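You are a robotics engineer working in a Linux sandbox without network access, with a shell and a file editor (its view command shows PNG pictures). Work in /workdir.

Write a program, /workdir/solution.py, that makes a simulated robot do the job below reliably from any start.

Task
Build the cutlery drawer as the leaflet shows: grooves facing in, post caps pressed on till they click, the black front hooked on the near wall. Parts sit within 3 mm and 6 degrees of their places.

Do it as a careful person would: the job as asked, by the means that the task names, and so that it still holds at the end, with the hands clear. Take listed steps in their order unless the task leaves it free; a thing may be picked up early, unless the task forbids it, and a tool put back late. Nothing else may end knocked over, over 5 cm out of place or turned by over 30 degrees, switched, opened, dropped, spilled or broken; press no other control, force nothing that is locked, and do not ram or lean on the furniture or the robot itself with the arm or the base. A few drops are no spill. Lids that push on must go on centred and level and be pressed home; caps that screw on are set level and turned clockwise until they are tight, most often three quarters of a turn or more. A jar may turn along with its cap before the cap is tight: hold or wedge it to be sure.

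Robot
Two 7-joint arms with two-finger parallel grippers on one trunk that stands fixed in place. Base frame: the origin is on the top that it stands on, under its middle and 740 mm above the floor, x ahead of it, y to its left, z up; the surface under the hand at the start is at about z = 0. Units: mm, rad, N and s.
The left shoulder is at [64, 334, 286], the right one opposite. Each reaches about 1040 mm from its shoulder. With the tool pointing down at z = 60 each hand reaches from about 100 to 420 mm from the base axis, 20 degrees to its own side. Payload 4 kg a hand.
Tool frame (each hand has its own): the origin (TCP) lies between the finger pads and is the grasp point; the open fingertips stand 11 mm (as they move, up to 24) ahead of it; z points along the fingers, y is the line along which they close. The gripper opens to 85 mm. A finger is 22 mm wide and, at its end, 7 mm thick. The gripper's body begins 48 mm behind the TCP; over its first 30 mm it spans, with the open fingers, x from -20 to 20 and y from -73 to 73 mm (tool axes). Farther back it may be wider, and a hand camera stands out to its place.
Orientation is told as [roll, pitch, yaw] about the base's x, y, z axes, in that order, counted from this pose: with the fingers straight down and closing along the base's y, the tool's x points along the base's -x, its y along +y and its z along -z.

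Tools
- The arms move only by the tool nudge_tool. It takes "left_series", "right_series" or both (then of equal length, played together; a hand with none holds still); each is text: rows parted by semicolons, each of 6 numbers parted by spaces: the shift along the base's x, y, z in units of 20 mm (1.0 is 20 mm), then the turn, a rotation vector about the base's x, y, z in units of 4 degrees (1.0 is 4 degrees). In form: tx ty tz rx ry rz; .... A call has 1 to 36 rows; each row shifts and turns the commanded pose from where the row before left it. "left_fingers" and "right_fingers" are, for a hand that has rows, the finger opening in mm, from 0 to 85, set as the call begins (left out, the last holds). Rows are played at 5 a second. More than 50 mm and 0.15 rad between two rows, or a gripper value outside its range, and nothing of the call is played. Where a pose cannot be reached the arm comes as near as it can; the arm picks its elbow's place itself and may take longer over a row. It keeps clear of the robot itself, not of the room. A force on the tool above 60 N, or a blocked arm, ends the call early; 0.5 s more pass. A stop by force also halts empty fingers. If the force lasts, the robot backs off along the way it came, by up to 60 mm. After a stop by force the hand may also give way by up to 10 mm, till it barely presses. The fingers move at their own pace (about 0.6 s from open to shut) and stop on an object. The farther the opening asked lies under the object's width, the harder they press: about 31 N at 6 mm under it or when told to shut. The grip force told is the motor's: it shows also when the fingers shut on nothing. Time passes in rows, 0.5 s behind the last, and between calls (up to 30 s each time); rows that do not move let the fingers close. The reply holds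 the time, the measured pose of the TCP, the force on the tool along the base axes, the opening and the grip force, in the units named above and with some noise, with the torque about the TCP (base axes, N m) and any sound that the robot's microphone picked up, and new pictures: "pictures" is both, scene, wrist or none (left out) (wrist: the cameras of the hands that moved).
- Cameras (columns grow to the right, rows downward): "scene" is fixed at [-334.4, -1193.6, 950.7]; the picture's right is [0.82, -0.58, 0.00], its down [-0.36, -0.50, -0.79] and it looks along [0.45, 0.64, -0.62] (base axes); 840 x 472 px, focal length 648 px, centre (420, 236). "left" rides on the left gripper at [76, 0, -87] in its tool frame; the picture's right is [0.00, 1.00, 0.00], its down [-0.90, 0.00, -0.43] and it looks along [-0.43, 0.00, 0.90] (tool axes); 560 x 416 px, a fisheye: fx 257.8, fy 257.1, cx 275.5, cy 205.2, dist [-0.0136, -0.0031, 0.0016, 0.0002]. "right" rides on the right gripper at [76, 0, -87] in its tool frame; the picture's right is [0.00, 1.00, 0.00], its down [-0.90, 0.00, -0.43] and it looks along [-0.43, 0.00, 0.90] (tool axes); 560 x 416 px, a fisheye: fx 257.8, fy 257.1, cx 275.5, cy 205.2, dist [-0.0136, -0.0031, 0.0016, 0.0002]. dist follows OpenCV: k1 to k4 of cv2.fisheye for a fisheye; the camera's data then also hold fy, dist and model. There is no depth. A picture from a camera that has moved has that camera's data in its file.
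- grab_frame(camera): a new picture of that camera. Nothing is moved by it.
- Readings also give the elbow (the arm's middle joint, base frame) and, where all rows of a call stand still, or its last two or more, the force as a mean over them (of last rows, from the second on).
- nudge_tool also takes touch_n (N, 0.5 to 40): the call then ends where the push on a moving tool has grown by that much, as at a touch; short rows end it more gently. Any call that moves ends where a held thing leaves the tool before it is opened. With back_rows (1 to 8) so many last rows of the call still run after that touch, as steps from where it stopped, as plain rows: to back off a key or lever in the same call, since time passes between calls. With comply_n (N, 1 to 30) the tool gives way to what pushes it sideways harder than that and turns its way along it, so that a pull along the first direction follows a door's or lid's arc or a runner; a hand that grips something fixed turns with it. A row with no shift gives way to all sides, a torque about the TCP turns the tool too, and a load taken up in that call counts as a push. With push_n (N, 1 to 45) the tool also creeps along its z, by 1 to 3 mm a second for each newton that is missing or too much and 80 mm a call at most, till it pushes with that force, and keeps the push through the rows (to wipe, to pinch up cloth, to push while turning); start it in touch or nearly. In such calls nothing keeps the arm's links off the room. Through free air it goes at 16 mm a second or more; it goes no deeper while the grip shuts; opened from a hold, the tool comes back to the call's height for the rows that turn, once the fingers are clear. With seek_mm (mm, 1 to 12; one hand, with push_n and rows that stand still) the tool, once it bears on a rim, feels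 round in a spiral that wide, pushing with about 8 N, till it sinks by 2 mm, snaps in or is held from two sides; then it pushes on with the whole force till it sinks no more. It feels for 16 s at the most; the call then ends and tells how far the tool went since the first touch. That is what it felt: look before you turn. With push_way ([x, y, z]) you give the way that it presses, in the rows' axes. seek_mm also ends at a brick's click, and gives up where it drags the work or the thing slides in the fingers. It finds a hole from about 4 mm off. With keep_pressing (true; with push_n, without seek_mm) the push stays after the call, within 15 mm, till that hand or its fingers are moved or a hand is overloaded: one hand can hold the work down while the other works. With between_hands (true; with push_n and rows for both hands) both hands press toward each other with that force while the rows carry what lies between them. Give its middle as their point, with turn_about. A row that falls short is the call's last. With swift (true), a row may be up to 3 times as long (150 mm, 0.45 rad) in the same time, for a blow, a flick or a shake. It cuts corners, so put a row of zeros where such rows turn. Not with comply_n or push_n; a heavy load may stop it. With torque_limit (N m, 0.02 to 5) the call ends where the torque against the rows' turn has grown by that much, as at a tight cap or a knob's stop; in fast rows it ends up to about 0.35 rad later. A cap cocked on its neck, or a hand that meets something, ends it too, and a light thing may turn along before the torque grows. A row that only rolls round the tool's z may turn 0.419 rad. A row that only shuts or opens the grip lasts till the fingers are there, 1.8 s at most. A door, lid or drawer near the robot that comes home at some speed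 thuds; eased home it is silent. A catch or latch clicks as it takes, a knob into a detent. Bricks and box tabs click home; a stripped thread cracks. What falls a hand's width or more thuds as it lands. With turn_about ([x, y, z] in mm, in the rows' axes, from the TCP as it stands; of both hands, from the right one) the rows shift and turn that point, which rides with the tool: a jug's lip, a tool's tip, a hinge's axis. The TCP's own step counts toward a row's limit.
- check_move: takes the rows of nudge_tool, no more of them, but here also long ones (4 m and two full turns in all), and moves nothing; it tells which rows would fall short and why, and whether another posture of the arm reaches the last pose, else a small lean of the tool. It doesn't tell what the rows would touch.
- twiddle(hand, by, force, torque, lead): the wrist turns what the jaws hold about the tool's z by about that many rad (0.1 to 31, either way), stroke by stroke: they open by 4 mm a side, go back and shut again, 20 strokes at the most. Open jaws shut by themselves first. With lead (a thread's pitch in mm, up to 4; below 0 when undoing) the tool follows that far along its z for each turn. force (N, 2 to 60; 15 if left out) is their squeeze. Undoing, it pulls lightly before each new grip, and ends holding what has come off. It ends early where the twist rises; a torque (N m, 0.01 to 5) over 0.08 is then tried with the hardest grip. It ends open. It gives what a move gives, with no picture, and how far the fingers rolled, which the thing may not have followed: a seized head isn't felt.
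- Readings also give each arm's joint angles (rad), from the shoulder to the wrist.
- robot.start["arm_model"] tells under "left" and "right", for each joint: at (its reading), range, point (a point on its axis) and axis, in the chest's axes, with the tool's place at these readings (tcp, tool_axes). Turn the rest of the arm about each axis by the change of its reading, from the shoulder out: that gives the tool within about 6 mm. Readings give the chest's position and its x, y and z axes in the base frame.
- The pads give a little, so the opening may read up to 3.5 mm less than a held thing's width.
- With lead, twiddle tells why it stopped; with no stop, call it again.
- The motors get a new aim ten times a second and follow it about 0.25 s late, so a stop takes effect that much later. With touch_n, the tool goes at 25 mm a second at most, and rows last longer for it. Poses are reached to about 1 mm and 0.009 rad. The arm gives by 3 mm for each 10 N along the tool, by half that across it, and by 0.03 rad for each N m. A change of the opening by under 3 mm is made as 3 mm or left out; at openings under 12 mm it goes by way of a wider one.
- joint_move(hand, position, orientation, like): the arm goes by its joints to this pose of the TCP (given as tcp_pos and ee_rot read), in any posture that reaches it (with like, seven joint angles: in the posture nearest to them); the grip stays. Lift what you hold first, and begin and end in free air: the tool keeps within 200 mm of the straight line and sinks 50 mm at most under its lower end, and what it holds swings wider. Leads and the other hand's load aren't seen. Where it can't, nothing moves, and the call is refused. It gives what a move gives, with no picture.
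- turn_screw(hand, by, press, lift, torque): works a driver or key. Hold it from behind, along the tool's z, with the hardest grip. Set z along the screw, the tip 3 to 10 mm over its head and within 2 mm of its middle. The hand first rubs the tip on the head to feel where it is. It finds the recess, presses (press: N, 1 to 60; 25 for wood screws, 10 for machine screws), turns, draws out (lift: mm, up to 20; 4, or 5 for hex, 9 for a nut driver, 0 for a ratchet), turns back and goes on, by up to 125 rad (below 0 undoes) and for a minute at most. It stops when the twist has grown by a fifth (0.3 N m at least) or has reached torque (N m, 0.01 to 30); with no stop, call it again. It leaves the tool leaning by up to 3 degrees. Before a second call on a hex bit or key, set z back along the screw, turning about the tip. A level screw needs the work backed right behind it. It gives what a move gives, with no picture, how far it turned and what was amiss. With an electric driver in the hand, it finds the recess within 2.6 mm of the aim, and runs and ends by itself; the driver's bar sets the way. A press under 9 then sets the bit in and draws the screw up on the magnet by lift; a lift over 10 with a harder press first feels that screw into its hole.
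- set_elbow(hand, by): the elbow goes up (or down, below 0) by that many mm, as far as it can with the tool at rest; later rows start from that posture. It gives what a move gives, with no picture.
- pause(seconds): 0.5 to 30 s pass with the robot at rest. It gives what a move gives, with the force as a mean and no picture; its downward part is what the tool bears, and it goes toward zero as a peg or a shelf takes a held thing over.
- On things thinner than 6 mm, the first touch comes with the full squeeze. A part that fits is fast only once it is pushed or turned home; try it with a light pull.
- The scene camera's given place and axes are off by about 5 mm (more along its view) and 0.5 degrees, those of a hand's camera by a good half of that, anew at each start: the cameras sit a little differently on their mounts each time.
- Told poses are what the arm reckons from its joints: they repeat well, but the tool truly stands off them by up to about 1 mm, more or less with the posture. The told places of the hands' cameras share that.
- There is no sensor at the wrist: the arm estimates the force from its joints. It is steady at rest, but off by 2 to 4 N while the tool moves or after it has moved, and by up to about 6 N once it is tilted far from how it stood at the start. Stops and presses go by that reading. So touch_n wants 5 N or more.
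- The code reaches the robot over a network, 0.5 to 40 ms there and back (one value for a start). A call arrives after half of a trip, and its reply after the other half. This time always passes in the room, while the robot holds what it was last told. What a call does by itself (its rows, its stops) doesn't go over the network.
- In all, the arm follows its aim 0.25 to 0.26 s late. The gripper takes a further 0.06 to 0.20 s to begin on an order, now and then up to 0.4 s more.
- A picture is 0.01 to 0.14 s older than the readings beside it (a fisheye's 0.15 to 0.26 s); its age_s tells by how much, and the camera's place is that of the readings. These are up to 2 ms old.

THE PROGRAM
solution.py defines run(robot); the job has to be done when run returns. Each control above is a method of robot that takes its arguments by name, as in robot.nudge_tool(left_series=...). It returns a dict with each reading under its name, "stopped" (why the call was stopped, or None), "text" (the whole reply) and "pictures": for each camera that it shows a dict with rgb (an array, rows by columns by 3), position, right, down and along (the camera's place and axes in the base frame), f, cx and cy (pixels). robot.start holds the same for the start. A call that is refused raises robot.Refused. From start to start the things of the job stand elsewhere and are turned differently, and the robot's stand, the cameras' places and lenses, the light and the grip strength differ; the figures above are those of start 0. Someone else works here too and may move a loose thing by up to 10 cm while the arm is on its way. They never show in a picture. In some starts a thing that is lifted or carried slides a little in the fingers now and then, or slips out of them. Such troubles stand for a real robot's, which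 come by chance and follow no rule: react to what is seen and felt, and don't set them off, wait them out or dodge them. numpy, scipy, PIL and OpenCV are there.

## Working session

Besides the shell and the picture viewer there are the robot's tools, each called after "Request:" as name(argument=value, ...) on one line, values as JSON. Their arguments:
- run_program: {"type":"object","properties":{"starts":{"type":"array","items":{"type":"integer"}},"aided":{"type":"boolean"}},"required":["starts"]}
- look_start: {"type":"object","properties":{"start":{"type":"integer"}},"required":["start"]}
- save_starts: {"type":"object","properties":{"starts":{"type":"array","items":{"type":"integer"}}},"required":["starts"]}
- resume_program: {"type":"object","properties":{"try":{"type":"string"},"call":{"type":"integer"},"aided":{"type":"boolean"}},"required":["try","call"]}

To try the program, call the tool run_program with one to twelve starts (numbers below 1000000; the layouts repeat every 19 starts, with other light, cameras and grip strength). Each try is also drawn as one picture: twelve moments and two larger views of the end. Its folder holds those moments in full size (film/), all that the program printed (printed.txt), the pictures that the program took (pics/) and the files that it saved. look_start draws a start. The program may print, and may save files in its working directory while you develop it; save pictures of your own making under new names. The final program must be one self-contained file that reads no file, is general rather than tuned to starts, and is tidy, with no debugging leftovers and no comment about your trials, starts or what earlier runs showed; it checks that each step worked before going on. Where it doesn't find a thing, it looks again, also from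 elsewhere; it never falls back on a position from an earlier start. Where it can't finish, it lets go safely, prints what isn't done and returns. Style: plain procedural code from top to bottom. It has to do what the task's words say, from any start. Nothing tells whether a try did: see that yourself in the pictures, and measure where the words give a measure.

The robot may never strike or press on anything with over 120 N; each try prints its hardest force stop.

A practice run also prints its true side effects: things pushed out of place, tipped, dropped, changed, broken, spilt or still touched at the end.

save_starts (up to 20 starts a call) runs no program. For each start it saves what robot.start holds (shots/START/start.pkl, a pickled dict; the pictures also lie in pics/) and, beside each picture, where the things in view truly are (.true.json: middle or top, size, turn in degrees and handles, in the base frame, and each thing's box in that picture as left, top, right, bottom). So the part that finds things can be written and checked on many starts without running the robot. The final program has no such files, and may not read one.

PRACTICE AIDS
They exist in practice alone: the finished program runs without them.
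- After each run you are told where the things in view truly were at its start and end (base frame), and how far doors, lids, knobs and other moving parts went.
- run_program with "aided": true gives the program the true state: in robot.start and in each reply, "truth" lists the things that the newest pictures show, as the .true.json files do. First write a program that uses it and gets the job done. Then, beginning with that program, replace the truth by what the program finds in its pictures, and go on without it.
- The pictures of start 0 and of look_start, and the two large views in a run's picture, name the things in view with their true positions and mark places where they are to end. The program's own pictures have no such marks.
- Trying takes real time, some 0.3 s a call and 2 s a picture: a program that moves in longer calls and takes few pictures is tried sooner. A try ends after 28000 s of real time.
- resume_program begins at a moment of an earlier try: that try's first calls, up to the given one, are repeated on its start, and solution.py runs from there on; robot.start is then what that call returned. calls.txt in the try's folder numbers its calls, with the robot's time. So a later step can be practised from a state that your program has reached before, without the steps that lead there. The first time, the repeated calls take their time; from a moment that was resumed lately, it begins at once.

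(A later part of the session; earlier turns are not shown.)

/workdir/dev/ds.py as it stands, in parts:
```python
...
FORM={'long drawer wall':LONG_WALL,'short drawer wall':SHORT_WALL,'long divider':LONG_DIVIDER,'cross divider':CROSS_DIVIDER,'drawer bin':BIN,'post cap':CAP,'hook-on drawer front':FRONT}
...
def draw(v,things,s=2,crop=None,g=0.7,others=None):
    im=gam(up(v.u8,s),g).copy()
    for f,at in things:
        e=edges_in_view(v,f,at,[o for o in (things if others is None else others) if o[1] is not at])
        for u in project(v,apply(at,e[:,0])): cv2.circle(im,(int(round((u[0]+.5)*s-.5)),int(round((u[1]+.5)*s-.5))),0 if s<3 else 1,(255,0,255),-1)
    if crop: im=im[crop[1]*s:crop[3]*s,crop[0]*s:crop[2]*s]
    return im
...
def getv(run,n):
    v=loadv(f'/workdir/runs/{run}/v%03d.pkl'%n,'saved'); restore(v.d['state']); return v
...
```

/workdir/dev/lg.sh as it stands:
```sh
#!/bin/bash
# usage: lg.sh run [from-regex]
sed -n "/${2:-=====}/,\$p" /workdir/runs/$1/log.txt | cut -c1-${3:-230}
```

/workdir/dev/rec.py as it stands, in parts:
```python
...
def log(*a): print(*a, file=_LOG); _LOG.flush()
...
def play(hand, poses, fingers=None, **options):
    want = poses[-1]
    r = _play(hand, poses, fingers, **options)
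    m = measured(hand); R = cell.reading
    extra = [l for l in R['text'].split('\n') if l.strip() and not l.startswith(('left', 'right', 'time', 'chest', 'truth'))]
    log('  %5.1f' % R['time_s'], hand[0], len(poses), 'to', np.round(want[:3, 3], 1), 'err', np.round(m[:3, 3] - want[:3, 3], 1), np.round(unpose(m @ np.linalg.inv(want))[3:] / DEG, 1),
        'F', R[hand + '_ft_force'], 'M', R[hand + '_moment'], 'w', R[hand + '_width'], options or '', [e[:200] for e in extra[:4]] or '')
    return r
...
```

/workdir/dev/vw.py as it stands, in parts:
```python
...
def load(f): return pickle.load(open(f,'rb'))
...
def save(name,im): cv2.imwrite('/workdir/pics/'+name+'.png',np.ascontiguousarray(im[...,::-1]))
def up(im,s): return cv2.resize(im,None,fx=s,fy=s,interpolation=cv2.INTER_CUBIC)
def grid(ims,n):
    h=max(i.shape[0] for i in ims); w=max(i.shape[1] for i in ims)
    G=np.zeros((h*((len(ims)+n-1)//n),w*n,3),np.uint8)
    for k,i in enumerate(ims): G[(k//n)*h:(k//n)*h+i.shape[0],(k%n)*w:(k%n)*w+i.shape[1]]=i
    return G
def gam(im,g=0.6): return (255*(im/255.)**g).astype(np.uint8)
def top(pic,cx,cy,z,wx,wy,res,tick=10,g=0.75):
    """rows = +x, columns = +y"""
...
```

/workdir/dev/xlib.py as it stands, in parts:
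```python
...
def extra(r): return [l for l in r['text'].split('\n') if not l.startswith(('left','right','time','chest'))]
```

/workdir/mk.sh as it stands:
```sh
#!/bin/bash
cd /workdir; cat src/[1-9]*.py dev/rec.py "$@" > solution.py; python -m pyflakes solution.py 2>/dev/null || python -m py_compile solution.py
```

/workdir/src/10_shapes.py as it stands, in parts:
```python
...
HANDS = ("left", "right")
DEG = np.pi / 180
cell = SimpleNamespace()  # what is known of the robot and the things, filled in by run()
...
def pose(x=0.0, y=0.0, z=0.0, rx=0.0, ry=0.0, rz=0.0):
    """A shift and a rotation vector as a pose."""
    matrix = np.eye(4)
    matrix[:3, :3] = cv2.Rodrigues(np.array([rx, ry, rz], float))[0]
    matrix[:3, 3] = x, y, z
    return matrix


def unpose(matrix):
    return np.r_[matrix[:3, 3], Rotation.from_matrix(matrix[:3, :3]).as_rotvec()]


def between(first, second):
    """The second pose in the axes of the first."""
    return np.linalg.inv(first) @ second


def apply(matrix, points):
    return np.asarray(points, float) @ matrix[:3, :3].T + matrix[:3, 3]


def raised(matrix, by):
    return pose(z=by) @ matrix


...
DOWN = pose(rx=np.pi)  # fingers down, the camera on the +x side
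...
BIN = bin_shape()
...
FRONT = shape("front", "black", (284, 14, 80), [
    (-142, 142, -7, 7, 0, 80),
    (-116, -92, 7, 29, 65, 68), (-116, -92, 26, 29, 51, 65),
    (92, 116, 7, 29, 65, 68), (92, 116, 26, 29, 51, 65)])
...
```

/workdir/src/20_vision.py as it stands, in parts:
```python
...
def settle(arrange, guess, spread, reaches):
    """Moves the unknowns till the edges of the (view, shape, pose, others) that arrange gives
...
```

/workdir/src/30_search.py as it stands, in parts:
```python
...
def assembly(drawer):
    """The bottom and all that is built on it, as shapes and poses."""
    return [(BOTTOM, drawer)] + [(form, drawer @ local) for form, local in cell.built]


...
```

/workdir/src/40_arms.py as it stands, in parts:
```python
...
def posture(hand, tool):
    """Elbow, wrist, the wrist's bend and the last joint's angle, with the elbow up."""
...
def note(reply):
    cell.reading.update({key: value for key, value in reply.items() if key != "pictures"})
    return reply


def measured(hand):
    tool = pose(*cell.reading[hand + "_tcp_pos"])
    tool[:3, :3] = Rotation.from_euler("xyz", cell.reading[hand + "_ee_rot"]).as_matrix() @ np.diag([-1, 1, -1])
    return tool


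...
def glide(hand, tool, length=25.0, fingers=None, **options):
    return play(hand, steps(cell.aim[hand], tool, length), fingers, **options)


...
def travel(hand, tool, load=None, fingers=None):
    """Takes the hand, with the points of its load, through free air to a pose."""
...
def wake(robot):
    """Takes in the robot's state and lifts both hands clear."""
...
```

```bash
cd /workdir && dev/lg.sh 013_start15 "view 91" 200 | sed -e 's/the commanded pose.*//' | grep -v "^# \(near\|pre\)" | tail -24; ls runs/013_start15/film; grep -B8 -A6 "met something" runs/013_start0/log.txt | cut -c1-200 | head -24; cat > /tmp/t2.py <<'EOF'
exec(open('/workdir/dev/ds.py').read())
ims=[]
for n in (87,88,93):
    v=getv('013_start15',n); ims.append(draw(v,assembly(cell.drawer),1))
    for t in v.d['truth']:
        if t['name']=='drawer bottom' or 'wall' in t['name']: print(n,t['name'],t['centre'],t['yaw'],t['tilt'])
save('a',grid(ims,3))
EOF
python /tmp/t2.py
```

```text
  view 91 approach 
  738.5 l 1 to [ 200.4 -154.2   87. ] err [0.2 0.3 0.1] [0.  0.2 0.1] F [0.5, 0.9, -0.1] M [-0.04, 0.03, 0.01] w 40.3  
  739.4 l 2 to [ 200.4 -154.2   43. ] err [ 0.4 -0.   0.4] [0.  0.2 0.1] F [-0.8, 0.2, 0.5] M [-0.07, -0.14, 0.0] w 40.3  
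  740.7 l 4 to [ 200.4 -154.2   27. ] err [-1.1  0.1  8. ] [ 0.  -0.2 -0.1] F [-1.3, 1.8, -0.3] M [-0.17, -0.01, -0.03] w 39.9 {'touch_n': 7} ["stopped in row 4 (left hand): the force on the tool chan
# TROUBLE the fingers met something on their way to the post cap
  742.9 l 8 to [ 199.3 -154.1  130. ] err [1.4 0.  1.4] [-0.  0. -0.] F [0.3, 1.4, -0.3] M [-0.21, 0.05, 0.03] w 40.3  
  745.3 l 2 to [ 200.4 -154.2   96. ] err [ 0.8 -0.1 -0.5] [ 0.1  0.4 -0.1] F [0.2, 0.5, 0.3] M [-0.08, 0.03, 0.03] w 45.2  
  view 92 approach 
  747.7 l 1 to [ 200.3 -154.6   86.9] err [ 0.6  0.1 -0. ] [ 0.1  0.3 -0.1] F [0.5, 0.4, 0.5] M [-0.02, 0.1, 0.03] w 40.3  
  748.9 l 2 to [ 200.3 -154.6   42.9] err [-0.2  0.1 -0.6] [-0.1  0.1  0.3] F [-0.2, 1.4, 0.2] M [-0.25, -0.08, 0.01] w 40.3  
  750.4 l 4 to [ 200.3 -154.6   26.9] err [-1.4  0.3  5.9] [-0.3 -0.3 -0.1] F [-1.9, 1.3, 0.3] M [0.0, -0.08, 0.01] w 39.9 {'touch_n': 7} ["stopped in row 4 (left hand): the force on the tool changed 
# TROUBLE the fingers met something on their way to the post cap
  752.7 l 9 to [ 198.9 -154.3  130. ] err [ 1.5 -0.3  1. ] [0.4 0.2 0.1] F [0.8, 0.7, 0.7] M [-0.12, 0.05, -0.01] w 40.3  
  754.9 l 2 to [ 200.3 -154.6   95.9] err [1.  0.2 0.2] [ 0.2 -0.  -0. ] F [0.0, 1.4, 0.7] M [-0.13, -0.05, 0.04] w 45.2  
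  view 93 approach 
  757.4 l 1 to [ 200.2 -154.8   86.9] err [ 0.1 -0.6  0.1] [ 0.2 -0.  -0. ] F [0.3, 0.9, 0.3] M [-0.03, -0.04, 0.09] w 40.3  
  758.4 l 2 to [ 200.2 -154.8   42.9] err [ 0.4 -0.5  0.1] [ 0.2 -0.  -0. ] F [-0.2, 0.2, 0.5] M [0.07, 0.01, -0.04] w 40.3  
  763.9 l 4 to [ 200.2 -154.8   26.9] err [12.4  1.3 48. ] [-0.8 -1.8  1.5] F [-56.9, -16.1, 23.4] M [0.26, -3.06, -2.36] w 36.3 {'touch_n': 7} ['the left forearm leant on something, up to 194 N', 'ha
# TROUBLE the fingers met something on their way to the post cap
  766.2 l 5 to [ 212.6 -153.5  130. ] err [ 6.7 -3.  11. ] [-1.8 -0.2  2.9] F [0.5, 1.1, -0.2] M [-0.1, -0.09, 0.0] w 40.3  ['the left forearm leant on something, up to 194 N', 'hardest press of base,
  771.6 l 19 to [239.9 600.1 330. ] err [ 0.8 -0.8  1.6] [-0.4  0.1 -0.1] F [0.2, 0.0, -0.7] M [-0.01, 0.01, 0.06] w 40.3  ['hardest press of base, trunk or arm so far: 194 N', 'stops so far: 1']
  773.0 r 1 to [ 239.9 -599.9  330. ] err [ 0.3  0.1 -0.5] [ 0.2 -0.  -0.1] F [0.5, 0.2, 1.0] M [0.02, 0.19, -0.18] w 85.1  ['hardest press of base, trunk or arm so far: 194 N', 'stops so far: 1']
00_0s.png
01_28s.png
02_68s.png
03_103s.png
04_133s.png
05_172s.png
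06_244s.png
07_309s.png
08_383s.png
09_474s.png
10_662s.png
11_773s.png
# pre post cap right [ 184.09 -133.86    0.08    0.      0.     -0.  ] [  3.23  -1.87 -28.3   -0.04  -0.15  -0.52] 24.0
  789.9 r 9 to [ 185.1 -130.3   97.4] err [ 0.4  0.6 -0.1] [0.  0.1 0. ] F [0.6, -1.2, -1.1] M [0.25, 0.07, -0.03] w 44.8  
  view 88 approach 
# near 0.65 0.57
# pre post cap right [ 182.83 -134.07    0.07    0.      0.     -0.  ] [  0.97  -3.61 -28.3   -0.1   -0.13  -1.31] 24.0
  792.2 r 1 to [ 183.8 -130.5   88.4] err [ 1.1 -0.  -0.1] [ 0.2  0.1 -0.1] F [-1.6, 0.6, -2.2] M [-0.03, -0.1, 0.07] w 40.0  
  793.2 r 2 to [ 183.8 -130.5   44.4] err [ 0.6 -0.3 -0.4] [ 0.1  0.1 -0.1] F [0.1, -0.9, -0.5] M [0.2, 0.12, 0.03] w 40.0  
  794.7 r 4 to [ 183.8 -130.5   28.4] err [0.8 0.1 2.4] [ 0.1 -0.2 -0.1] F [0.0, 0.3, -0.8] M [0.16, 0.1, 0.03] w 40.0 {'touch_n': 7} ["stopped in row 4 (right hand): the force on the tool changed by 
# TROUBLE the fingers met something on their way to the post cap
  797.1 r 9 to [ 184.6 -130.4  130. ] err [-0.6  0.1  0. ] [ 0.2  0.2 -0. ] F [-1.9, 1.2, -2.0] M [-0.11, -0.25, -0.03] w 40.0  
  806.2 r 31 to [ 162.4 -429.3   98.3] err [-0.4  0.1  0.2] [ 0.2  0.1 -0.1] F [-0.1, 0.2, 0.2] M [0.15, -0.1, 0.05] w 44.8  
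  view 89 approach 
# near 0.61 0.7
# pre post cap right [ 156.33 -423.64    0.14    0.      0.     -0.  ] [  6.86   6.86 -29.28   0.16  -0.4    0.77] 24.0
  808.6 r 5 to [ 164.7 -428.5   98.4] err [-0.4  0.8 -0.4] [0.2 0.1 0.2] F [-1.1, -0.5, -0.7] M [0.2, -0.19, -0.17] w 44.8  
87 long drawer wall [430.0, -280.0, 42.0] -90.0 0
87 short drawer wall [340.0, -149.0, 42.0] 0.0 0
87 long drawer wall [250.0, -279.0, 42.0] 90.0 0
87 short drawer wall [339.0, -410.0, 42.0] 180.0 0
87 drawer bottom [339.0, -280.0, 40.0] -90.0 0
88 long drawer wall [430.0, -281.0, 42.0] -90.0 0
88 short drawer wall [341.0, -149.0, 42.0] 0.0 0
88 long drawer wall [249.0, -279.0, 42.0] 90.0 0
88 short drawer wall [339.0, -410.0, 42.0] 180.0 0
88 drawer bottom [340.0, -280.0, 40.0] -90.0 0
93 long drawer wall [431.0, -281.0, 42.0] -90.0 0
93 short drawer wall [341.0, -149.0, 42.0] 0.0 0
93 long drawer wall [250.0, -279.0, 42.0] 90.0 0
93 short drawer wall [340.0, -410.0, 42.0] 180.0 0
93 drawer bottom [340.0, -280.0, 40.0] -90.0 0
```

View /workdir/pics/a.png

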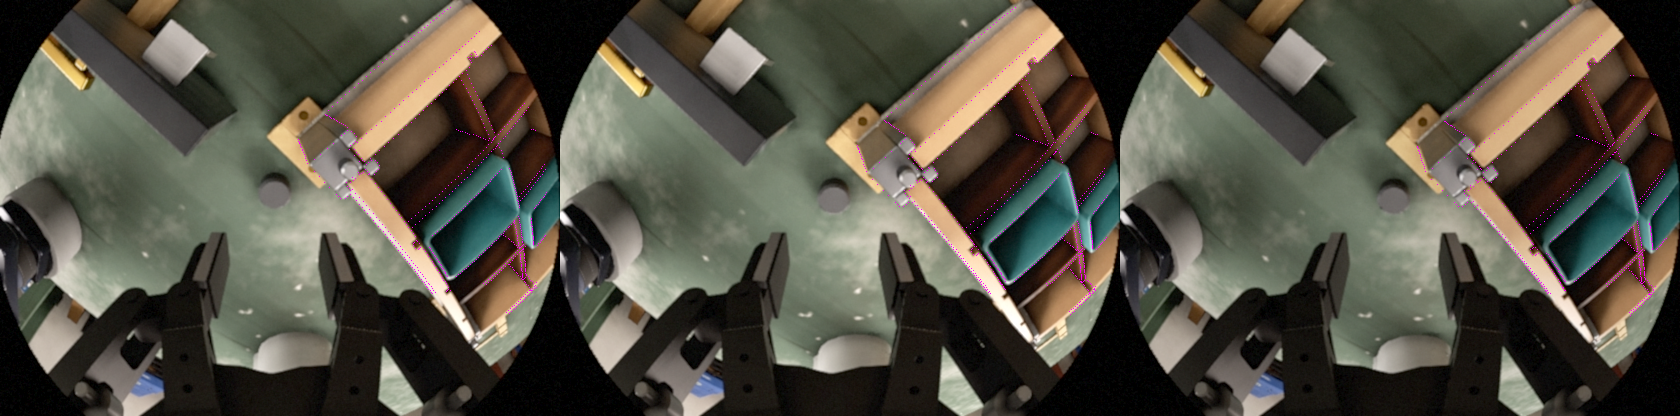

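```bash
cd /workdir && grep "leant" runs/013_start15/log.txt | cut -c150-900 | head -3; grep -l "leant" runs/*/log.txt; cat > /tmp/t2.py <<'EOF'
exec(open('/workdir/dev/ds.py').read())
s=pickle.load(open('/workdir/shots/15/start.pkl','rb'))
m=s['arm_model']
for h in HANDS:
    print(h)
    for k in m[h]: print('  ',k,np.round(m[h][k],3).tolist())
print(s['text'][:1500])
EOF
python /tmp/t2.py
```

```text
 left forearm leant on something, up to 194 N', 'hardest press of base, trunk or arm so far: 194 N', 'stops so far: 1', "stopped in row 4 (left hand): the arm was blocked (forearm on the robot's body); the commanded pose is now the measured one"]
on something, up to 194 N', 'hardest press of base, trunk or arm so far: 194 N', 'stops so far: 1']
runs/013_start15/log.txt
left
   at [0.674, 0.797, 0.063, 0.567, -0.046, 1.777, 2.501]
   range [[-3.054, 3.054], [-2.199, 2.199], [-3.054, 3.054], [0.035, 2.531], [-3.054, 3.054], [-2.042, 2.042], [-3.054, 3.054]]
   point [[60.0, 330.0, -128.3], [63.4, 334.2, 0.0], [184.9, 245.3, 147.1], [298.7, 146.4, 293.9], [458.6, 19.6, 336.7], [541.7, -42.4, 358.6], [541.8, -42.7, 191.1]]
   axis [[0.0, 0.0, -1.0], [0.624, 0.782, 0.0], [0.559, -0.446, 0.699], [0.588, 0.808, 0.045], [0.785, -0.584, 0.207], [0.596, 0.803, -0.0], [0.001, -0.001, -1.0]]Traceback (most recent call last):
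  File "/tmp/t2.py", line 6, in <module>
    for k in m[h]: print('  ',k,np.round(m[h][k],3).tolist())
                                ~~~~~~~~^^^^^^^^^^^
    return _wrapfunc(a, 'round', decimals=decimals, out=out)
    return _wrapit(obj, method, *args, **kwds)
    result = getattr(arr, method)(*args, **kwds)
numpy._core._exceptions._UFuncOutputCastingError: Cannot cast ufunc 'multiply' output from dtype('float64') to dtype('bool') with casting rule 'same_kind'
```

View /workdir/runs/013_start15/film/10_662s.png

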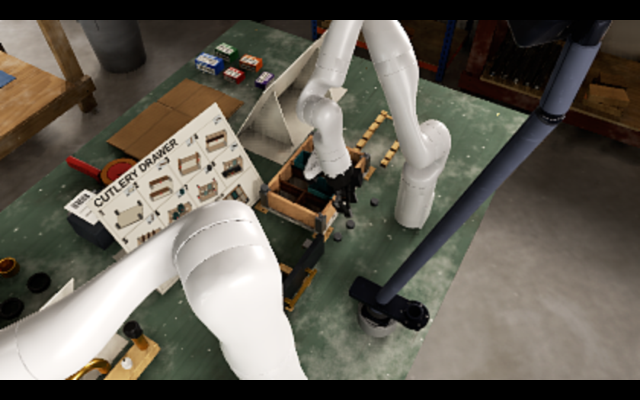

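```bash
cd /workdir && python - <<'EOF'
s=open('/workdir/dev/rec.py').read()
s=s.replace("""'w', R[hand + '_width'], options or '',""","""'w', R[hand + '_width'], 'E', int(np.linalg.norm(np.array(R[hand + '_elbow']) - posture(hand, m)[0])), options or '',""")
s=s.replace("[e[:200] for e in extra[:4]]","[e.split('; the commanded')[0][:200] for e in extra[:6]]")
open('/workdir/dev/rec.py','w').write(s)
EOF
cat > dev/x6.py <<'EOF'


def run(robot):
    wake(robot)
    cell.drawer = pose(340, -280)
    def show(tag, h='left'):
        R = cell.reading; m = measured(h)
        log(tag, R['time_s'], 'elbow', R[h + '_elbow'], 'model', np.round(posture(h, m)[0]), 'tw', round(posture(h, m)[3], 2), 'q', R[h + '_joint angles'])
    show('start')
    for x, y, z, yaw in [(345, 45, 170, 90), (250, -280, 170, -90), (125, -190, 130, 45), (430, -150, 130, 45), (452, -189, 200, 200), (240, 600, 330, 57), (200, -154, 130, 45)]:
        travel('left', pose(x, y, z, rz=yaw * DEG) @ DOWN, fingers=45); show('travel')
    for k in range(3):
        t = cell.aim['left']
        glide('left', raised(t, -30), 10); glide('left', t, 10); show('updown')
    r = note(robot.set_elbow(hand='left', by=300)); log(r['text']); show('set_elbow')
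    log(np.round(unpose(between(cell.aim['left'], measured('left'))), 3))
    r = note(robot.set_elbow(hand='left', by=300)); show('set_elbow')
    t = cell.aim['left']
    glide('left', raised(t, -30), 10); glide('left', t, 10); show('updown')
    for x, y, z, yaw in [(345, 45, 170, -60), (345, 45, 170, 100), (240, 600, 330, 57)]:
        travel('left', pose(x, y, z, rz=yaw * DEG) @ DOWN, fingers=45); show('travel')
        r = note(robot.set_elbow(hand='left', by=300)); show('set_elbow')
    for x, y, z, yaw in [(260, -480, 170, 0), (260, -612, 170, 180), (340, -280, 170, 0), (184, -130, 130, 75), (340, -280, 170, -90)]:
        travel('right', pose(x, y, z, rz=yaw * DEG) @ DOWN, fingers=45); show('travel', 'right')
    r = note(robot.set_elbow(hand='right', by=300)); show('set_elbow', 'right')
    log(robot.check_move(right_series='0 0 -1 0 0 0')['text'])
EOF
./mk.sh dev/x6.py
```

```text
(no output)
```

Request:
run_program(starts=[15], aided=true)

```text
start 15: the program ran to its end; ended at 96 s after 34 calls; force stops 0; side effects: none; picture: runs/014_start15/film.png
truly, at the start (base frame, mm): long drawer wall middle [289.0, 77.0, 34.0], turned -89.0 degrees; short drawer wall middle [260.0, -480.0, 34.0], turned 180.0 degrees; drawer bin middle [399.0, -510.0, 28.0], turned 11.0 degrees; long drawer wall middle [345.0, 45.0, 34.0], turned -90.0 degrees; short drawer wall middle [260.0, -524.0, 34.0], turned 180.0 degrees; drawer bin middle [256.0, -790.0, 28.0], turned 1.0 degrees; long divider middle [400.0, 45.0, 25.0], turned -90.0 degrees; cross divider middle [260.0, -568.0, 25.0], turned 0.0 degrees; cross divider middle [260.0, -612.0, 25.0], turned 0.0 degrees; cross divider middle [260.0, -656.0, 25.0], turned 0.0 degrees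; hook-on drawer front middle [212.0, 45.0, 44.0], turned -90.0 degrees; post cap middle [125.0, -190.0, 8.0], turned 103.0 degrees; post cap middle [199.0, -155.0, 8.0], turned 52.0 degrees; post cap middle [189.0, -210.0, 8.0], turned -100.0 degrees; post cap middle [167.0, -315.0, 8.0], turned -95.0 degrees; carton leaflet middle [576.0, -515.0, 133.0], turned 90.0 degrees
truly, at the end (base frame, mm): long drawer wall middle [289.0, 77.0, 34.0], turned -89.0 degrees; short drawer wall middle [260.0, -480.0, 34.0], turned 180.0 degrees; drawer bin middle [399.0, -510.0, 28.0], turned 11.0 degrees; long drawer wall middle [345.0, 45.0, 34.0], turned -90.0 degrees; short drawer wall middle [260.0, -524.0, 34.0], turned 180.0 degrees; drawer bin middle [256.0, -790.0, 28.0], turned 1.0 degrees; long divider middle [400.0, 45.0, 25.0], turned -90.0 degrees; cross divider middle [260.0, -568.0, 25.0], turned 0.0 degrees; cross divider middle [260.0, -612.0, 25.0], turned 0.0 degrees; cross divider middle [260.0, -656.0, 25.0], turned 0.0 degrees; hook-on drawer front middle [212.0, 45.0, 44.0], turned -90.0 degrees; post cap middle [125.0, -190.0, 8.0], turned 103.0 degrees; post cap middle [199.0, -155.0, 8.0], turned 52.0 degrees; post cap middle [189.0, -210.0, 8.0], turned -100.0 degrees; post cap middle [167.0, -315.0, 8.0], turned -95.0 degrees; drawer bottom middle [340.0, -280.0, 40.0], turned -90.0 degrees
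```

```bash
cd /workdir && grep -v "^ \|^left_\|^right_\|^chest" runs/014_start15/log.txt | cut -c1-220
```

```text
start 2.6 elbow [298.9, 146.1, 578.8] model [299. 145. 579.] tw -2.48 q [0.674, 0.798, 0.063, 0.565, -0.047, 1.778, 2.501]
travel 13.0 elbow [142.1, 183.0, 671.0] model [174. 216. 675.] tw 2.36 q [1.1, 0.405, 0.428, 1.869, -0.204, 0.916, -2.149]
travel 18.6 elbow [205.9, 24.2, 536.2] model [158.  12. 543.] tw -0.3 q [1.143, 0.939, -0.353, 0.852, 0.291, 1.395, 0.161]
travel 22.9 elbow [67.2, 66.0, 613.9] model [ 92.  69. 615.] tw 2.24 q [1.566, 0.674, 0.201, 1.492, -0.148, 0.988, -2.115]
travel 25.0 elbow [236.0, 63.9, 559.9] model [255.  78. 561.] tw 1.7 q [1.004, 0.859, 0.197, 1.115, -0.159, 1.187, -1.599]
travel 32.7 elbow [303.8, 89.1, 529.8] model [263.  62. 539.] tw -1.86 q [0.796, 0.958, -0.407, 0.728, 0.328, 1.496, 1.723]
travel 39.4 elbow [74.0, 341.8, 705.9] model [ 70. 346. 707.] tw 0.02 q [-0.356, 0.033, 0.66, 1.761, -0.021, 1.354, 0.021]
travel 43.7 elbow [219.1, 109.0, 606.0] model [130.  87. 623.] tw 2.08 q [0.97, 0.712, -0.531, 1.543, 0.403, 1.002, -2.409]
updown 46.0 elbow [221.0, 111.0, 606.9] model [130.  89. 624.] tw 2.08 q [0.962, 0.71, -0.541, 1.546, 0.41, 1.0, -2.409]
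updown 48.2 elbow [218.1, 110.2, 608.0] model [130.  89. 624.] tw 2.08 q [0.969, 0.707, -0.527, 1.546, 0.4, 0.998, -2.4]
updown 50.4 elbow [220.0, 110.0, 607.0] model [131.  89. 624.] tw 2.07 q [0.965, 0.709, -0.534, 1.545, 0.405, 1.0, -2.403]
time_s: 52.0
left hand out of reach, approached as far as the arm can: row 1
set_elbow 52.0 elbow [157.1, 97.1, 622.3] model [131.  88. 623.] tw 2.07 q [1.199, 0.646, -0.138, 1.555, 0.101, 0.948, -2.155]
[ 0.832  1.063 -0.749  0.001 -0.     0.003]
set_elbow 52.8 elbow [157.2, 96.0, 622.1] model [131.  88. 623.] tw 2.07 q [1.197, 0.648, -0.138, 1.555, 0.101, 0.948, -2.157]
updown 55.1 elbow [156.0, 96.0, 621.9] model [130.  89. 624.] tw 2.08 q [1.203, 0.646, -0.131, 1.557, 0.098, 0.946, -2.154]
travel 58.8 elbow [240.1, 281.1, 663.0] model [171. 220. 677.] tw -0.27 q [0.304, 0.468, -0.663, 1.847, 0.347, 0.937, -0.073]
set_elbow 59.9 elbow [220.0, 264.0, 670.1] model [171. 219. 677.] tw -0.26 q [0.424, 0.429, -0.485, 1.852, 0.244, 0.915, 0.023]
travel 64.8 elbow [159.1, 205.0, 675.0] model [172. 218. 676.] tw 2.53 q [0.934, 0.384, 0.208, 1.866, -0.101, 0.901, -2.424]
set_elbow 65.7 elbow [159.1, 205.9, 676.1] model [172. 218. 676.] tw 2.52 q [0.934, 0.384, 0.206, 1.866, -0.101, 0.901, -2.421]
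travel 69.6 elbow [107.9, 323.2, 704.0] model [ 71. 346. 707.] tw 0.02 q [0.377, 0.098, 1.499, 1.766, -0.096, 1.374, 0.145]
set_elbow 70.5 elbow [107.0, 322.9, 704.1] model [ 71. 346. 707.] tw 0.02 q [0.38, 0.094, 1.499, 1.768, -0.094, 1.372, 0.141]
travel 76.7 elbow [88.8, -343.0, 704.8] model [  85. -349.  706.] tw 0.64 q [-0.225, 0.068, 0.452, 2.313, -0.044, 0.768, 0.709]
travel 82.2 elbow [229.1, -363.1, 670.0] model [ 126. -423.  691.] tw -2.2 q [-0.141, 0.407, 1.082, 2.063, -0.452, 0.929, -1.677]
travel 87.8 elbow [121.1, -309.1, 702.0] model [ 124. -318.  702.] tw -0.18 q [0.421, 0.15, 0.276, 2.211, -0.054, 0.792, -0.105]
travel 90.5 elbow [104.0, -283.0, 701.9] model [  93. -275.  702.] tw 0.28 q [0.897, 0.155, -0.136, 2.405, 0.047, 0.585, 0.239]
travel 95.6 elbow [118.0, -300.1, 702.0] model [ 122. -319.  702.] tw -1.74 q [0.569, 0.148, 0.454, 2.225, -0.099, 0.78, -1.623]
set_elbow 96.4 elbow [118.0, -300.1, 702.0] model [ 122. -319.  702.] tw -1.74 q [0.571, 0.147, 0.452, 2.225, -0.098, 0.78, -1.623]
every row is in reach
```

```bash
cd /workdir && cat >> dev/ds.py <<'EOF'
def allviews(runs,pred):
    for run in runs:
        for f in sorted(glob.glob(f'/workdir/runs/{run}/v[0-9]*.pkl')):
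            d=pickle.load(open(f,'rb'))
            if pred(d): yield run,getv(run,int(f[-7:-4]))
def loadform(d): return (d['state'].get('load') or {}).get('form')
TN={v:k for k,v in FORM.items()}
def true_of(v,form,at):
    c=apply(at,(0,0,form.size[2]/2)); T=[t for t in v.d['truth'] if t['name']==TN[form]]
    return min(T,key=lambda t:np.linalg.norm(t['centre']-c)) if T else None
EOF
cat > /tmp/t2.py <<'EOF'
exec(open('/workdir/dev/ds.py').read())
ims=[]
for run,v in allviews(['013_start0'],lambda d:loadform(d)==6):
    l=cell.load; at=v.tool@l.held; t=true_of(v,FRONT,at)
    print(v.n,np.round(at[:3,3],1),t['centre'],t['tilt'],t['foot_top_z'],t['size'])
    ims.append(draw(v,[(FRONT,at)],2,others=[],g=0.55)); break
for run,v in allviews(['013_start0','013_start15'],lambda d:loadform(d)==4):
    l=cell.load; at=v.tool@l.held; t=true_of(v,BIN,at)
    print(run,v.n,np.round(at[:3,3],1),'true-est',np.round((t['centre']-apply(at,(0,0,28)))@v.tool[:3,:3],1),t['centre'],t['tilt'],t['yaw'])
save('a',grid(ims,1))
EOF
python /tmp/t2.py
```

```text
100 [ 226.8 -281.9  101.5] [224.0, -280.0, 141.0] 0 [101.0, 182.0] [284.0, 65.0, 80.0]
013_start0 48 [ 296.5 -249.1  102.6] true-est [-1.4  0.1  0.6] [295.0, -249.0, 130.0] 0 -90.0
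013_start0 49 [ 296.4 -265.6  112.6] true-est [-0.4  0.6  0.6] [296.0, -266.0, 140.0] 0 -90.0
013_start0 50 [ 296.1 -233.7  112.2] true-est [-0.   0.4  1.2] [296.0, -234.0, 139.0] 0 -90.0
013_start0 52 [ 296.2 -248.9  102. ] true-est [-0.1  0.1 -1. ] [296.0, -249.0, 131.0] 0 90.0
013_start0 53 [ 297.  -248.3   62.4] true-est [-0.  -0.2 -0.6] [297.0, -248.0, 91.0] 0 90.0
013_start0 54 [ 297.5 -248.9   43.6] true-est [-0.4 -0.9 -0.4] [297.0, -248.0, 72.0] 0 90.0
013_start0 56 [ 295.5 -248.3  102.9] true-est [-1.5 -0.4  0.9] [294.0, -248.0, 130.0] 0 -90.0
013_start0 57 [ 298.  -248.5   62.4] true-est [-0.9 -0.5  1.4] [297.0, -248.0, 89.0] 0 -90.0
013_start0 58 [ 297.4 -248.6   45. ] true-est [-0.4  0.4  1. ] [297.0, -249.0, 72.0] 0 -90.0
013_start0 60 [ 296.2 -249.2  103. ] true-est [-0.3 -0.2 -0. ] [296.0, -249.0, 131.0] 0 90.0
013_start0 61 [ 297.8 -248.8   62.5] true-est [0.2 0.2 0.5] [298.0, -249.0, 90.0] 0 90.0
013_start0 62 [ 297.5 -248.8   44.6] true-est [-0.5 -0.7 -0.4] [297.0, -248.0, 73.0] 0 90.0
013_start0 64 [ 295.5 -249.1  102.6] true-est [-0.5 -0.1 -0.4] [295.0, -249.0, 131.0] 0 90.0
013_start0 65 [ 296.5 -248.7   62.7] true-est [ 0.3 -0.8 -0.3] [297.0, -248.0, 91.0] 0 90.0
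013_start0 66 [ 297.2 -248.    44.4] true-est [-0.2 -0.1 -0.6] [297.0, -248.0, 73.0] 0 90.0
013_start0 71 [ 296.6 -248.6  102.7] true-est [-0.7  0.2 -1.3] [296.0, -249.0, 132.0] 0 90.0
013_start0 72 [ 298.2 -248.4   63.4] true-est [-0.2 -0.3 -0.6] [298.0, -248.0, 92.0] 0 90.0
013_start0 73 [ 297.8 -247.9   43.9] true-est [ 0.2  0.1 -1.1] [298.0, -248.0, 73.0] 0 90.0
013_start0 76 [ 383.2 -313.2  102.9] true-est [-1.2 -0.3  0.9] [382.0, -313.0, 130.0] 0 -90.0
013_start0 77 [ 385.3 -312.9   62.9] true-est [-0.3  0.1  0.9] [385.0, -313.0, 90.0] 0 -90.0
013_start0 78 [ 385.  -313.4   44.6] true-est [-0.2 -0.4  0.6] [385.0, -313.0, 72.0] 0 -90.0
013_start0 80 [ 383.6 -312.4  101.8] true-est [-1.7 -0.3  0.8] [382.0, -312.0, 129.0] 0 -90.0
013_start0 81 [ 385.6 -312.7   62.8] true-est [-0.7  0.3 -0.2] [385.0, -313.0, 91.0] 0 -90.0
013_start0 82 [ 385.9 -312.7   43.4] true-est [-0.8 -0.7  0.4] [385.0, -312.0, 71.0] 0 -90.0
013_start15 48 [ 296.  -248.2  102.4] true-est [ 1.  -0.3 -0.6] [297.0, -248.0, 131.0] 0 90.0
013_start15 49 [ 295.7 -248.5   62.2] true-est [ 2.3 -0.5 -0.8] [298.0, -248.0, 91.0] 0 90.0
013_start15 50 [ 295.3 -248.8   44.1] true-est [ 1.7 -0.7 -0.9] [297.0, -248.0, 73.0] 0 90.0
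013_start15 53 [ 383.5 -311.3  102.5] true-est [-0.6 -0.3  1.5] [383.0, -311.0, 129.0] 0 90.0
013_start15 54 [ 383.5 -327.9  112.6] true-est [1.4 0.  1.6] [385.0, -328.0, 139.0] 0 90.0
013_start15 55 [ 384.  -295.9  112.9] true-est [0.9 0.1 1.9] [385.0, -296.0, 139.0] 0 90.0
013_start15 57 [ 383.7 -312.1  102.9] true-est [ 0.3 -0.2  0.9] [384.0, -312.0, 130.0] 0 90.0
013_start15 58 [ 383.8 -328.6  113.2] true-est [1.1 0.5 1.2] [385.0, -329.0, 140.0] 0 90.0
013_start15 59 [ 383.4 -296.3  112.5] true-est [ 0.5 -0.2  1.5] [384.0, -296.0, 139.0] 0 90.0
013_start15 61 [ 383.5 -312.2  103.2] true-est [-0.5 -0.2  1.1] [383.0, -312.0, 130.0] 0 90.0
013_start15 62 [ 383.  -312.7   62.3] true-est [0.9 0.2 1.4] [384.0, -313.0, 89.0] 0 90.0
013_start15 63 [ 383.5 -312.1   44.3] true-est [0.4 0.8 1.2] [384.0, -313.0, 71.0] 0 90.0
013_start15 65 [ 384.  -312.8  102.9] true-est [0.  0.2 1.9] [384.0, -313.0, 129.0] 0 90.0
013_start15 66 [ 383.6 -313.    63. ] true-est [ 0.3 -0.   1. ] [384.0, -313.0, 90.0] 0 90.0
013_start15 67 [ 384.2 -312.2   44.5] true-est [0.8 0.7 1.5] [385.0, -313.0, 71.0] 0 90.0
```

View /workdir/pics/a.png

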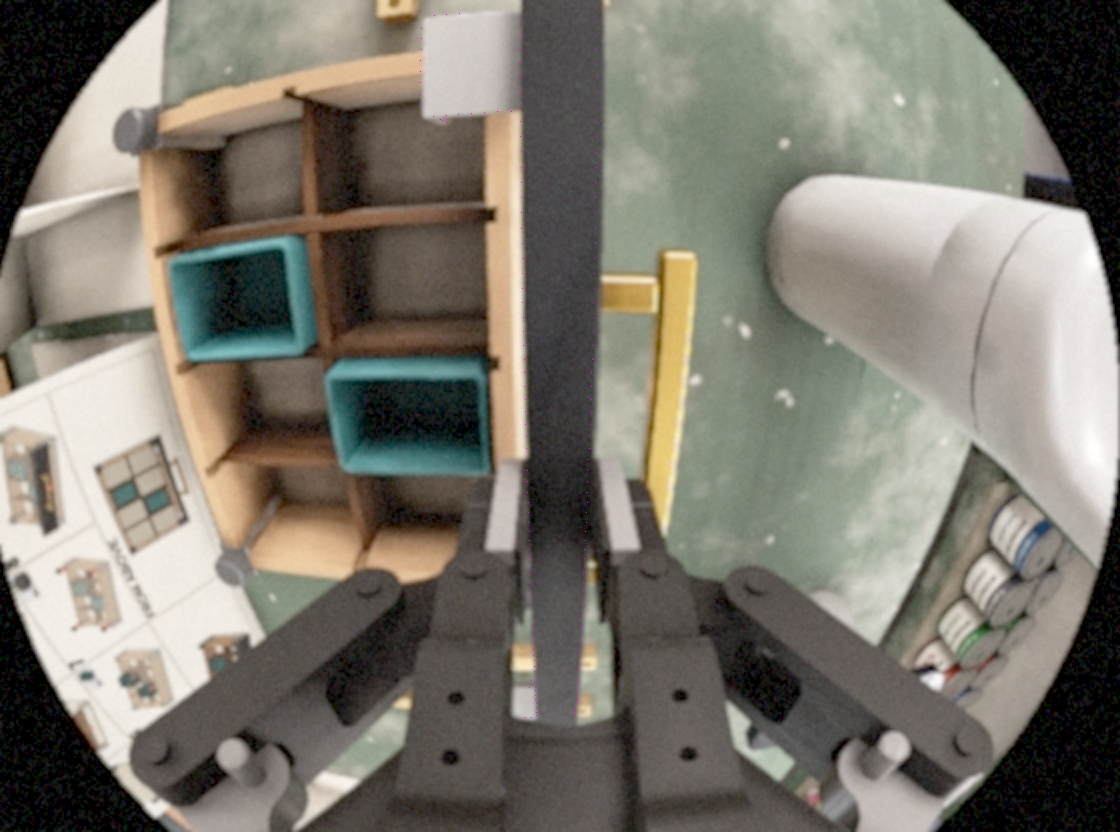

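```bash
cd /workdir && cat > /tmp/t6.py <<'EOF'
exec(open('/workdir/dev/ds.py').read())
def trace(*a): pass
B=[(run,v,cell.load,cell.drawer) for run,v in allviews(['012_start0','013_start0','013_start15'],lambda d:loadform(d)==4)]
def fit(v,l,edges,spread,reaches):
    form=replace(l.form,edges=edges)
    return settle(lambda x: [(v, form, v.tool @ pose(*x) @ l.held, ())],np.zeros(6), spread, reaches)
for inset in (0,0.4,0.8):
    E=BIN.edges[BIN.edges[:,0,2]==56].copy()
    E[:,0]-=inset*(E[:,2]+E[:,3])*(1,1,0)*np.where((np.abs(E[:,0,:2])>(39,27)).any(1),1,0)[:,None]
    R=[]
    for run,v,l,D in B:
        at=v.tool@l.held; t=true_of(v,BIN,at); te=(t['centre']-apply(at,(0,0,28)))@v.tool[:3,:3]
        x,_,f=fit(v,l,E,(1.5, 0.5, 4, 0.002, 0.06, 0.004),(12,8,4,2))
        c=(apply(pose(*x)@l.held,(0,0,28))-apply(l.held,(0,0,28)))
        x2,_,f2=fit(v,l,E,(2, 1, 0, 0, 0, 0.008),(12,8,4,2))
        R.append([*(c-te),x[4]/DEG,f.mean(),*(x2[:2]-te[:2]),t['tilt']])
    R=np.array(R); ok=R[:,-1]==0
    print(inset,'mean',np.round(R[ok].mean(0),2),'sd',np.round(R[ok].std(0),2),'max',np.round(np.abs(R[ok]).max(0),2)); print(np.round(R[~ok],1))
Fr=[(run,v,cell.load) for run,v in allviews(['013_start0'],lambda d:loadform(d)==6)]
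e=FRONT.edges
for run,v,l in Fr[::2]:
    x,_,f=fit(v,l,e[e[:,0,2]==80],(0, 0.7, 4, 0.002, 0.04, 0.004),(4,3,2))
    x2,_,f2=fit(v,l,e[(e[:,0,2]==80)|((e[:,0,2]==68)&(e[:,0,1]>8))],(2, 1, 0, 0, 0, 0.006),(6,4,3,2))
    x3,_,f3=fit(v,l,e[(e[:,0,2]==80)|((e[:,0,2]==68)&(e[:,0,1]>8))],(2, 0.7, 4, 0.002, 0.04, 0.004),(4,3,2))
    print(v.n,np.round(x[:3],1),np.round(x[4]/DEG,1),round(f.mean(),2),'|',np.round(x2[:2],1),round(f2.mean(),2),'|',np.round(x3[:3],1),np.round(x3[4]/DEG,1))
EOF
python /tmp/t6.py
```

```text
0 mean [ 0.6   0.11  0.25  1.53  0.94 -0.3   0.15  0.  ] sd [0.98 0.35 0.43 0.6  0.05 0.74 0.43 0.  ] max [1.87 1.04 0.97 2.03 1.   2.21 1.05 0.  ]
[[ 1.4  0.   0.6  2.8  0.9 -1.7 -1.   1. ]
 [ 1.2 -0.1  0.1  6.6  0.9 -5.5 -2.   5. ]]
0.4 mean [ 1.45  0.14 -0.87  1.97  0.89 -0.29  0.21  0.  ] sd [0.96 0.36 0.43 0.59 0.06 0.74 0.63 0.  ] max [2.78 1.05 1.72 2.45 1.   2.21 1.56 0.  ]
[[ 2.2  0.  -0.5  3.2  0.8 -1.6  0.9  1. ]
 [ 1.8  0.1 -0.8  6.9  0.8 -5.5  0.7  5. ]]
0.8 mean [ 1.8   0.01 -1.48  2.08  0.84 -0.29  0.2   0.  ] sd [0.97 0.56 1.02 0.67 0.07 0.73 0.76 0.  ] max [3.7  1.42 2.84 2.94 0.97 2.2  1.94 0.  ]
[[ 3.   0.1 -1.6  3.6  0.7 -1.6  0.1  1. ]
 [ 2.5  0.2 -1.7  7.2  0.8 -5.4  0.1  5. ]]
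100 [ 0.   0.5 -7.5] 1.2 0.95 | [-0.3  0. ] 0.55 | [-2.1  0.4 -7.5] 1.1
102 [ 0.   0.8 -7.5] 1.2 0.97 | [0.3 0.3] 0.57 | [ 1.9  0.5 -3.4] -2.6
105 [ 0.   0.5 -7.2] 1.1 0.88 | [-0.   0.1] 0.49 | [ 1.4  0.3 -3. ] -2.4
108 [ 0.   0.9 -7.3] 1.2 0.95 | [0.3 0.5] 0.53 | [ 1.7  0.7 -2.7] -2.7
110 [ 0.   0.6 -7.4] 1.1 0.94 | [0.1 0.2] 0.51 | [ 1.7  0.3 -3.2] -2.8
113 [ 0.   0.3 -7.4] 1.1 0.91 | [-0.2 -0.1] 0.56 | [-2.1  0.3 -7.3] 1.3
116 [ 0.   0.8 -7.3] 1.1 0.94 | [0.1 0.4] 0.52 | [ 1.4  0.5 -3. ] -2.7
118 [ 0.   0.3 -7.3] 1.0 0.93 | [ 0.2 -0.1] 0.53 | [-1.5  0.3 -7.2] 1.0
121 [ 0.   0.5 -7.1] 1.0 0.88 | [-0.2  0.2] 0.53 | [-1.8  0.5 -7.1] 1.0
124 [ 0.   0.7 -7.3] 1.4 0.93 | [0.2 0.3] 0.54 | [ 1.6  0.5 -2.9] -2.6
126 [ 0.   0.5 -7.4] 1.3 0.96 | [-0.   0.1] 0.52 | [-1.9  0.5 -7.4] 1.2
```

```bash
cd /workdir && dev/lg.sh 013_start0 "===== 14" 200 | head -14; cat > /tmp/t2.py <<'EOF'
exec(open('/workdir/dev/ds.py').read())
v=getv('013_start0',100); l=cell.load; at=v.tool@l.held
a=draw(v,[(FRONT,at)],5,others=[],g=0.55,crop=(190,0,360,150))
b=draw(v,[(FRONT,at)],5,others=[],g=0.55,crop=(220,215,340,365))
save('a',np.hstack([a,b]))
EOF
python /tmp/t2.py
```

```text
===== 14 front 895.4 cpu 42
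  897.7 r 7 to [ 240.  -600.1  330. ] err [-0.1 -0.3 -0.2] [ 0.1 -0.1 -0.2] F [-0.9, 1.8, -1.4] M [-0.15, 0.02, 0.14] w 85.1  
  903.0 l 20 to [216.   43.5 210.1] err [-0.1  0.1  2.4] [-0.1 -0.1  0.1] F [-0.9, 1.0, 0.8] M [-0.32, -0.01, 0.25] w 45.1  
  view 99 approach 
# near 0.42 0.58
# pre front left [214.52  43.08   4.51  -0.    -0.    -1.58] [  0.     0.   -92.26   0.     0.     0.  ] 14.0
  905.5 l 3 to [214.5  43.1 156.8] err [ 0.2  0.3 -0.6] [ 0.1 -0.1  0.1] F [-1.0, 0.1, 2.5] M [-0.13, -0.19, 0.21] w 34.4  
  906.6 l 2 to [214.5  43.1 112.8] err [-0.6  0.6 -0.8] [ 0.1 -0.  -0.1] F [-0.1, -1.3, 1.5] M [0.09, 0.16, 0.16] w 34.4  
  907.9 l 4 to [214.5  43.1  96.8] err [0.7 0.  0.2] [-0.  -0.  -0.1] F [-2.4, 2.4, 2.3] M [-0.4, -0.18, 0.21] w 34.4 {'touch_n': 7} 
  909.4 l 3 to [214.5  43.1  96.8] err [0.6 0.  0.1] [-0. -0.  0.] F [-2.4, 2.1, 2.3] M [-0.33, -0.18, 0.28] w 15.9  
  911.9 l 6 to [214.5  43.1 196.8] err [ 0.4 -0.2 -0.6] [ 0.1 -0.  -0.1] F [-0.8, -0.5, -1.5] M [-0.07, 0.0, 0.16] w 15.9  
  914.4 l 10 to [ 226.4 -280.8  194.7] err [ 0.6 -0.9 -0.3] [-0.2  0.1  0.2] F [0.3, 1.4, -1.6] M [-0.13, 0.05, 0.13] w 15.9  
  view 100 enter true-est [-1.8 -2.9 -0.5] tilt 0 foot [101.0, 182.0]
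# held [-0.26  0.    0.  ] [0.   0.   0.01] 165 0.54
```

View /workdir/pics/a.png

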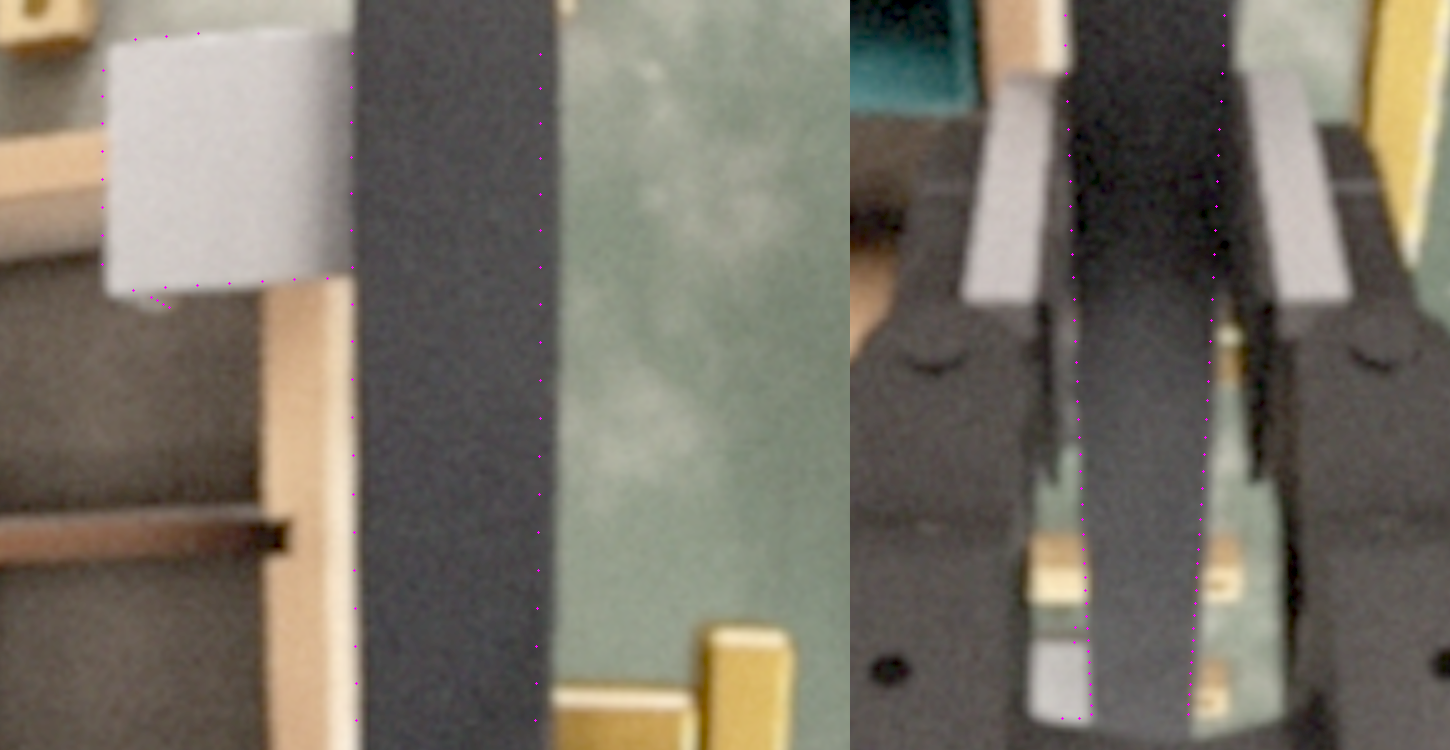

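```bash
cd /workdir && cat > /tmp/t2.py <<'EOF'
exec(open('/workdir/dev/ds.py').read())
from vw import top,side
def pic(v):
    p=dict(v.d['picture']); p['rgb']=v.u8; p['position']=v.camera[:3,3]; p['right'],p['down'],p['along']=v.camera[:3,:3].T; return p
v=getv('013_start15',87); a=top(pic(v),240,-140,10,120,120,0.2)
v=getv('013_start0',88); b=top(pic(v),200,-120,10,120,120,0.2)
v=getv('013_start0',86); print(v.tag,v.tool[:3,3]); 
v=getv('013_start0',88); c=gam(up(v.u8,1.44),0.7)
save('a',grid([a,b,c],3))
EOF
python /tmp/t2.py
```

```text
look_over [ 440.5 -205.5  200.9]
```

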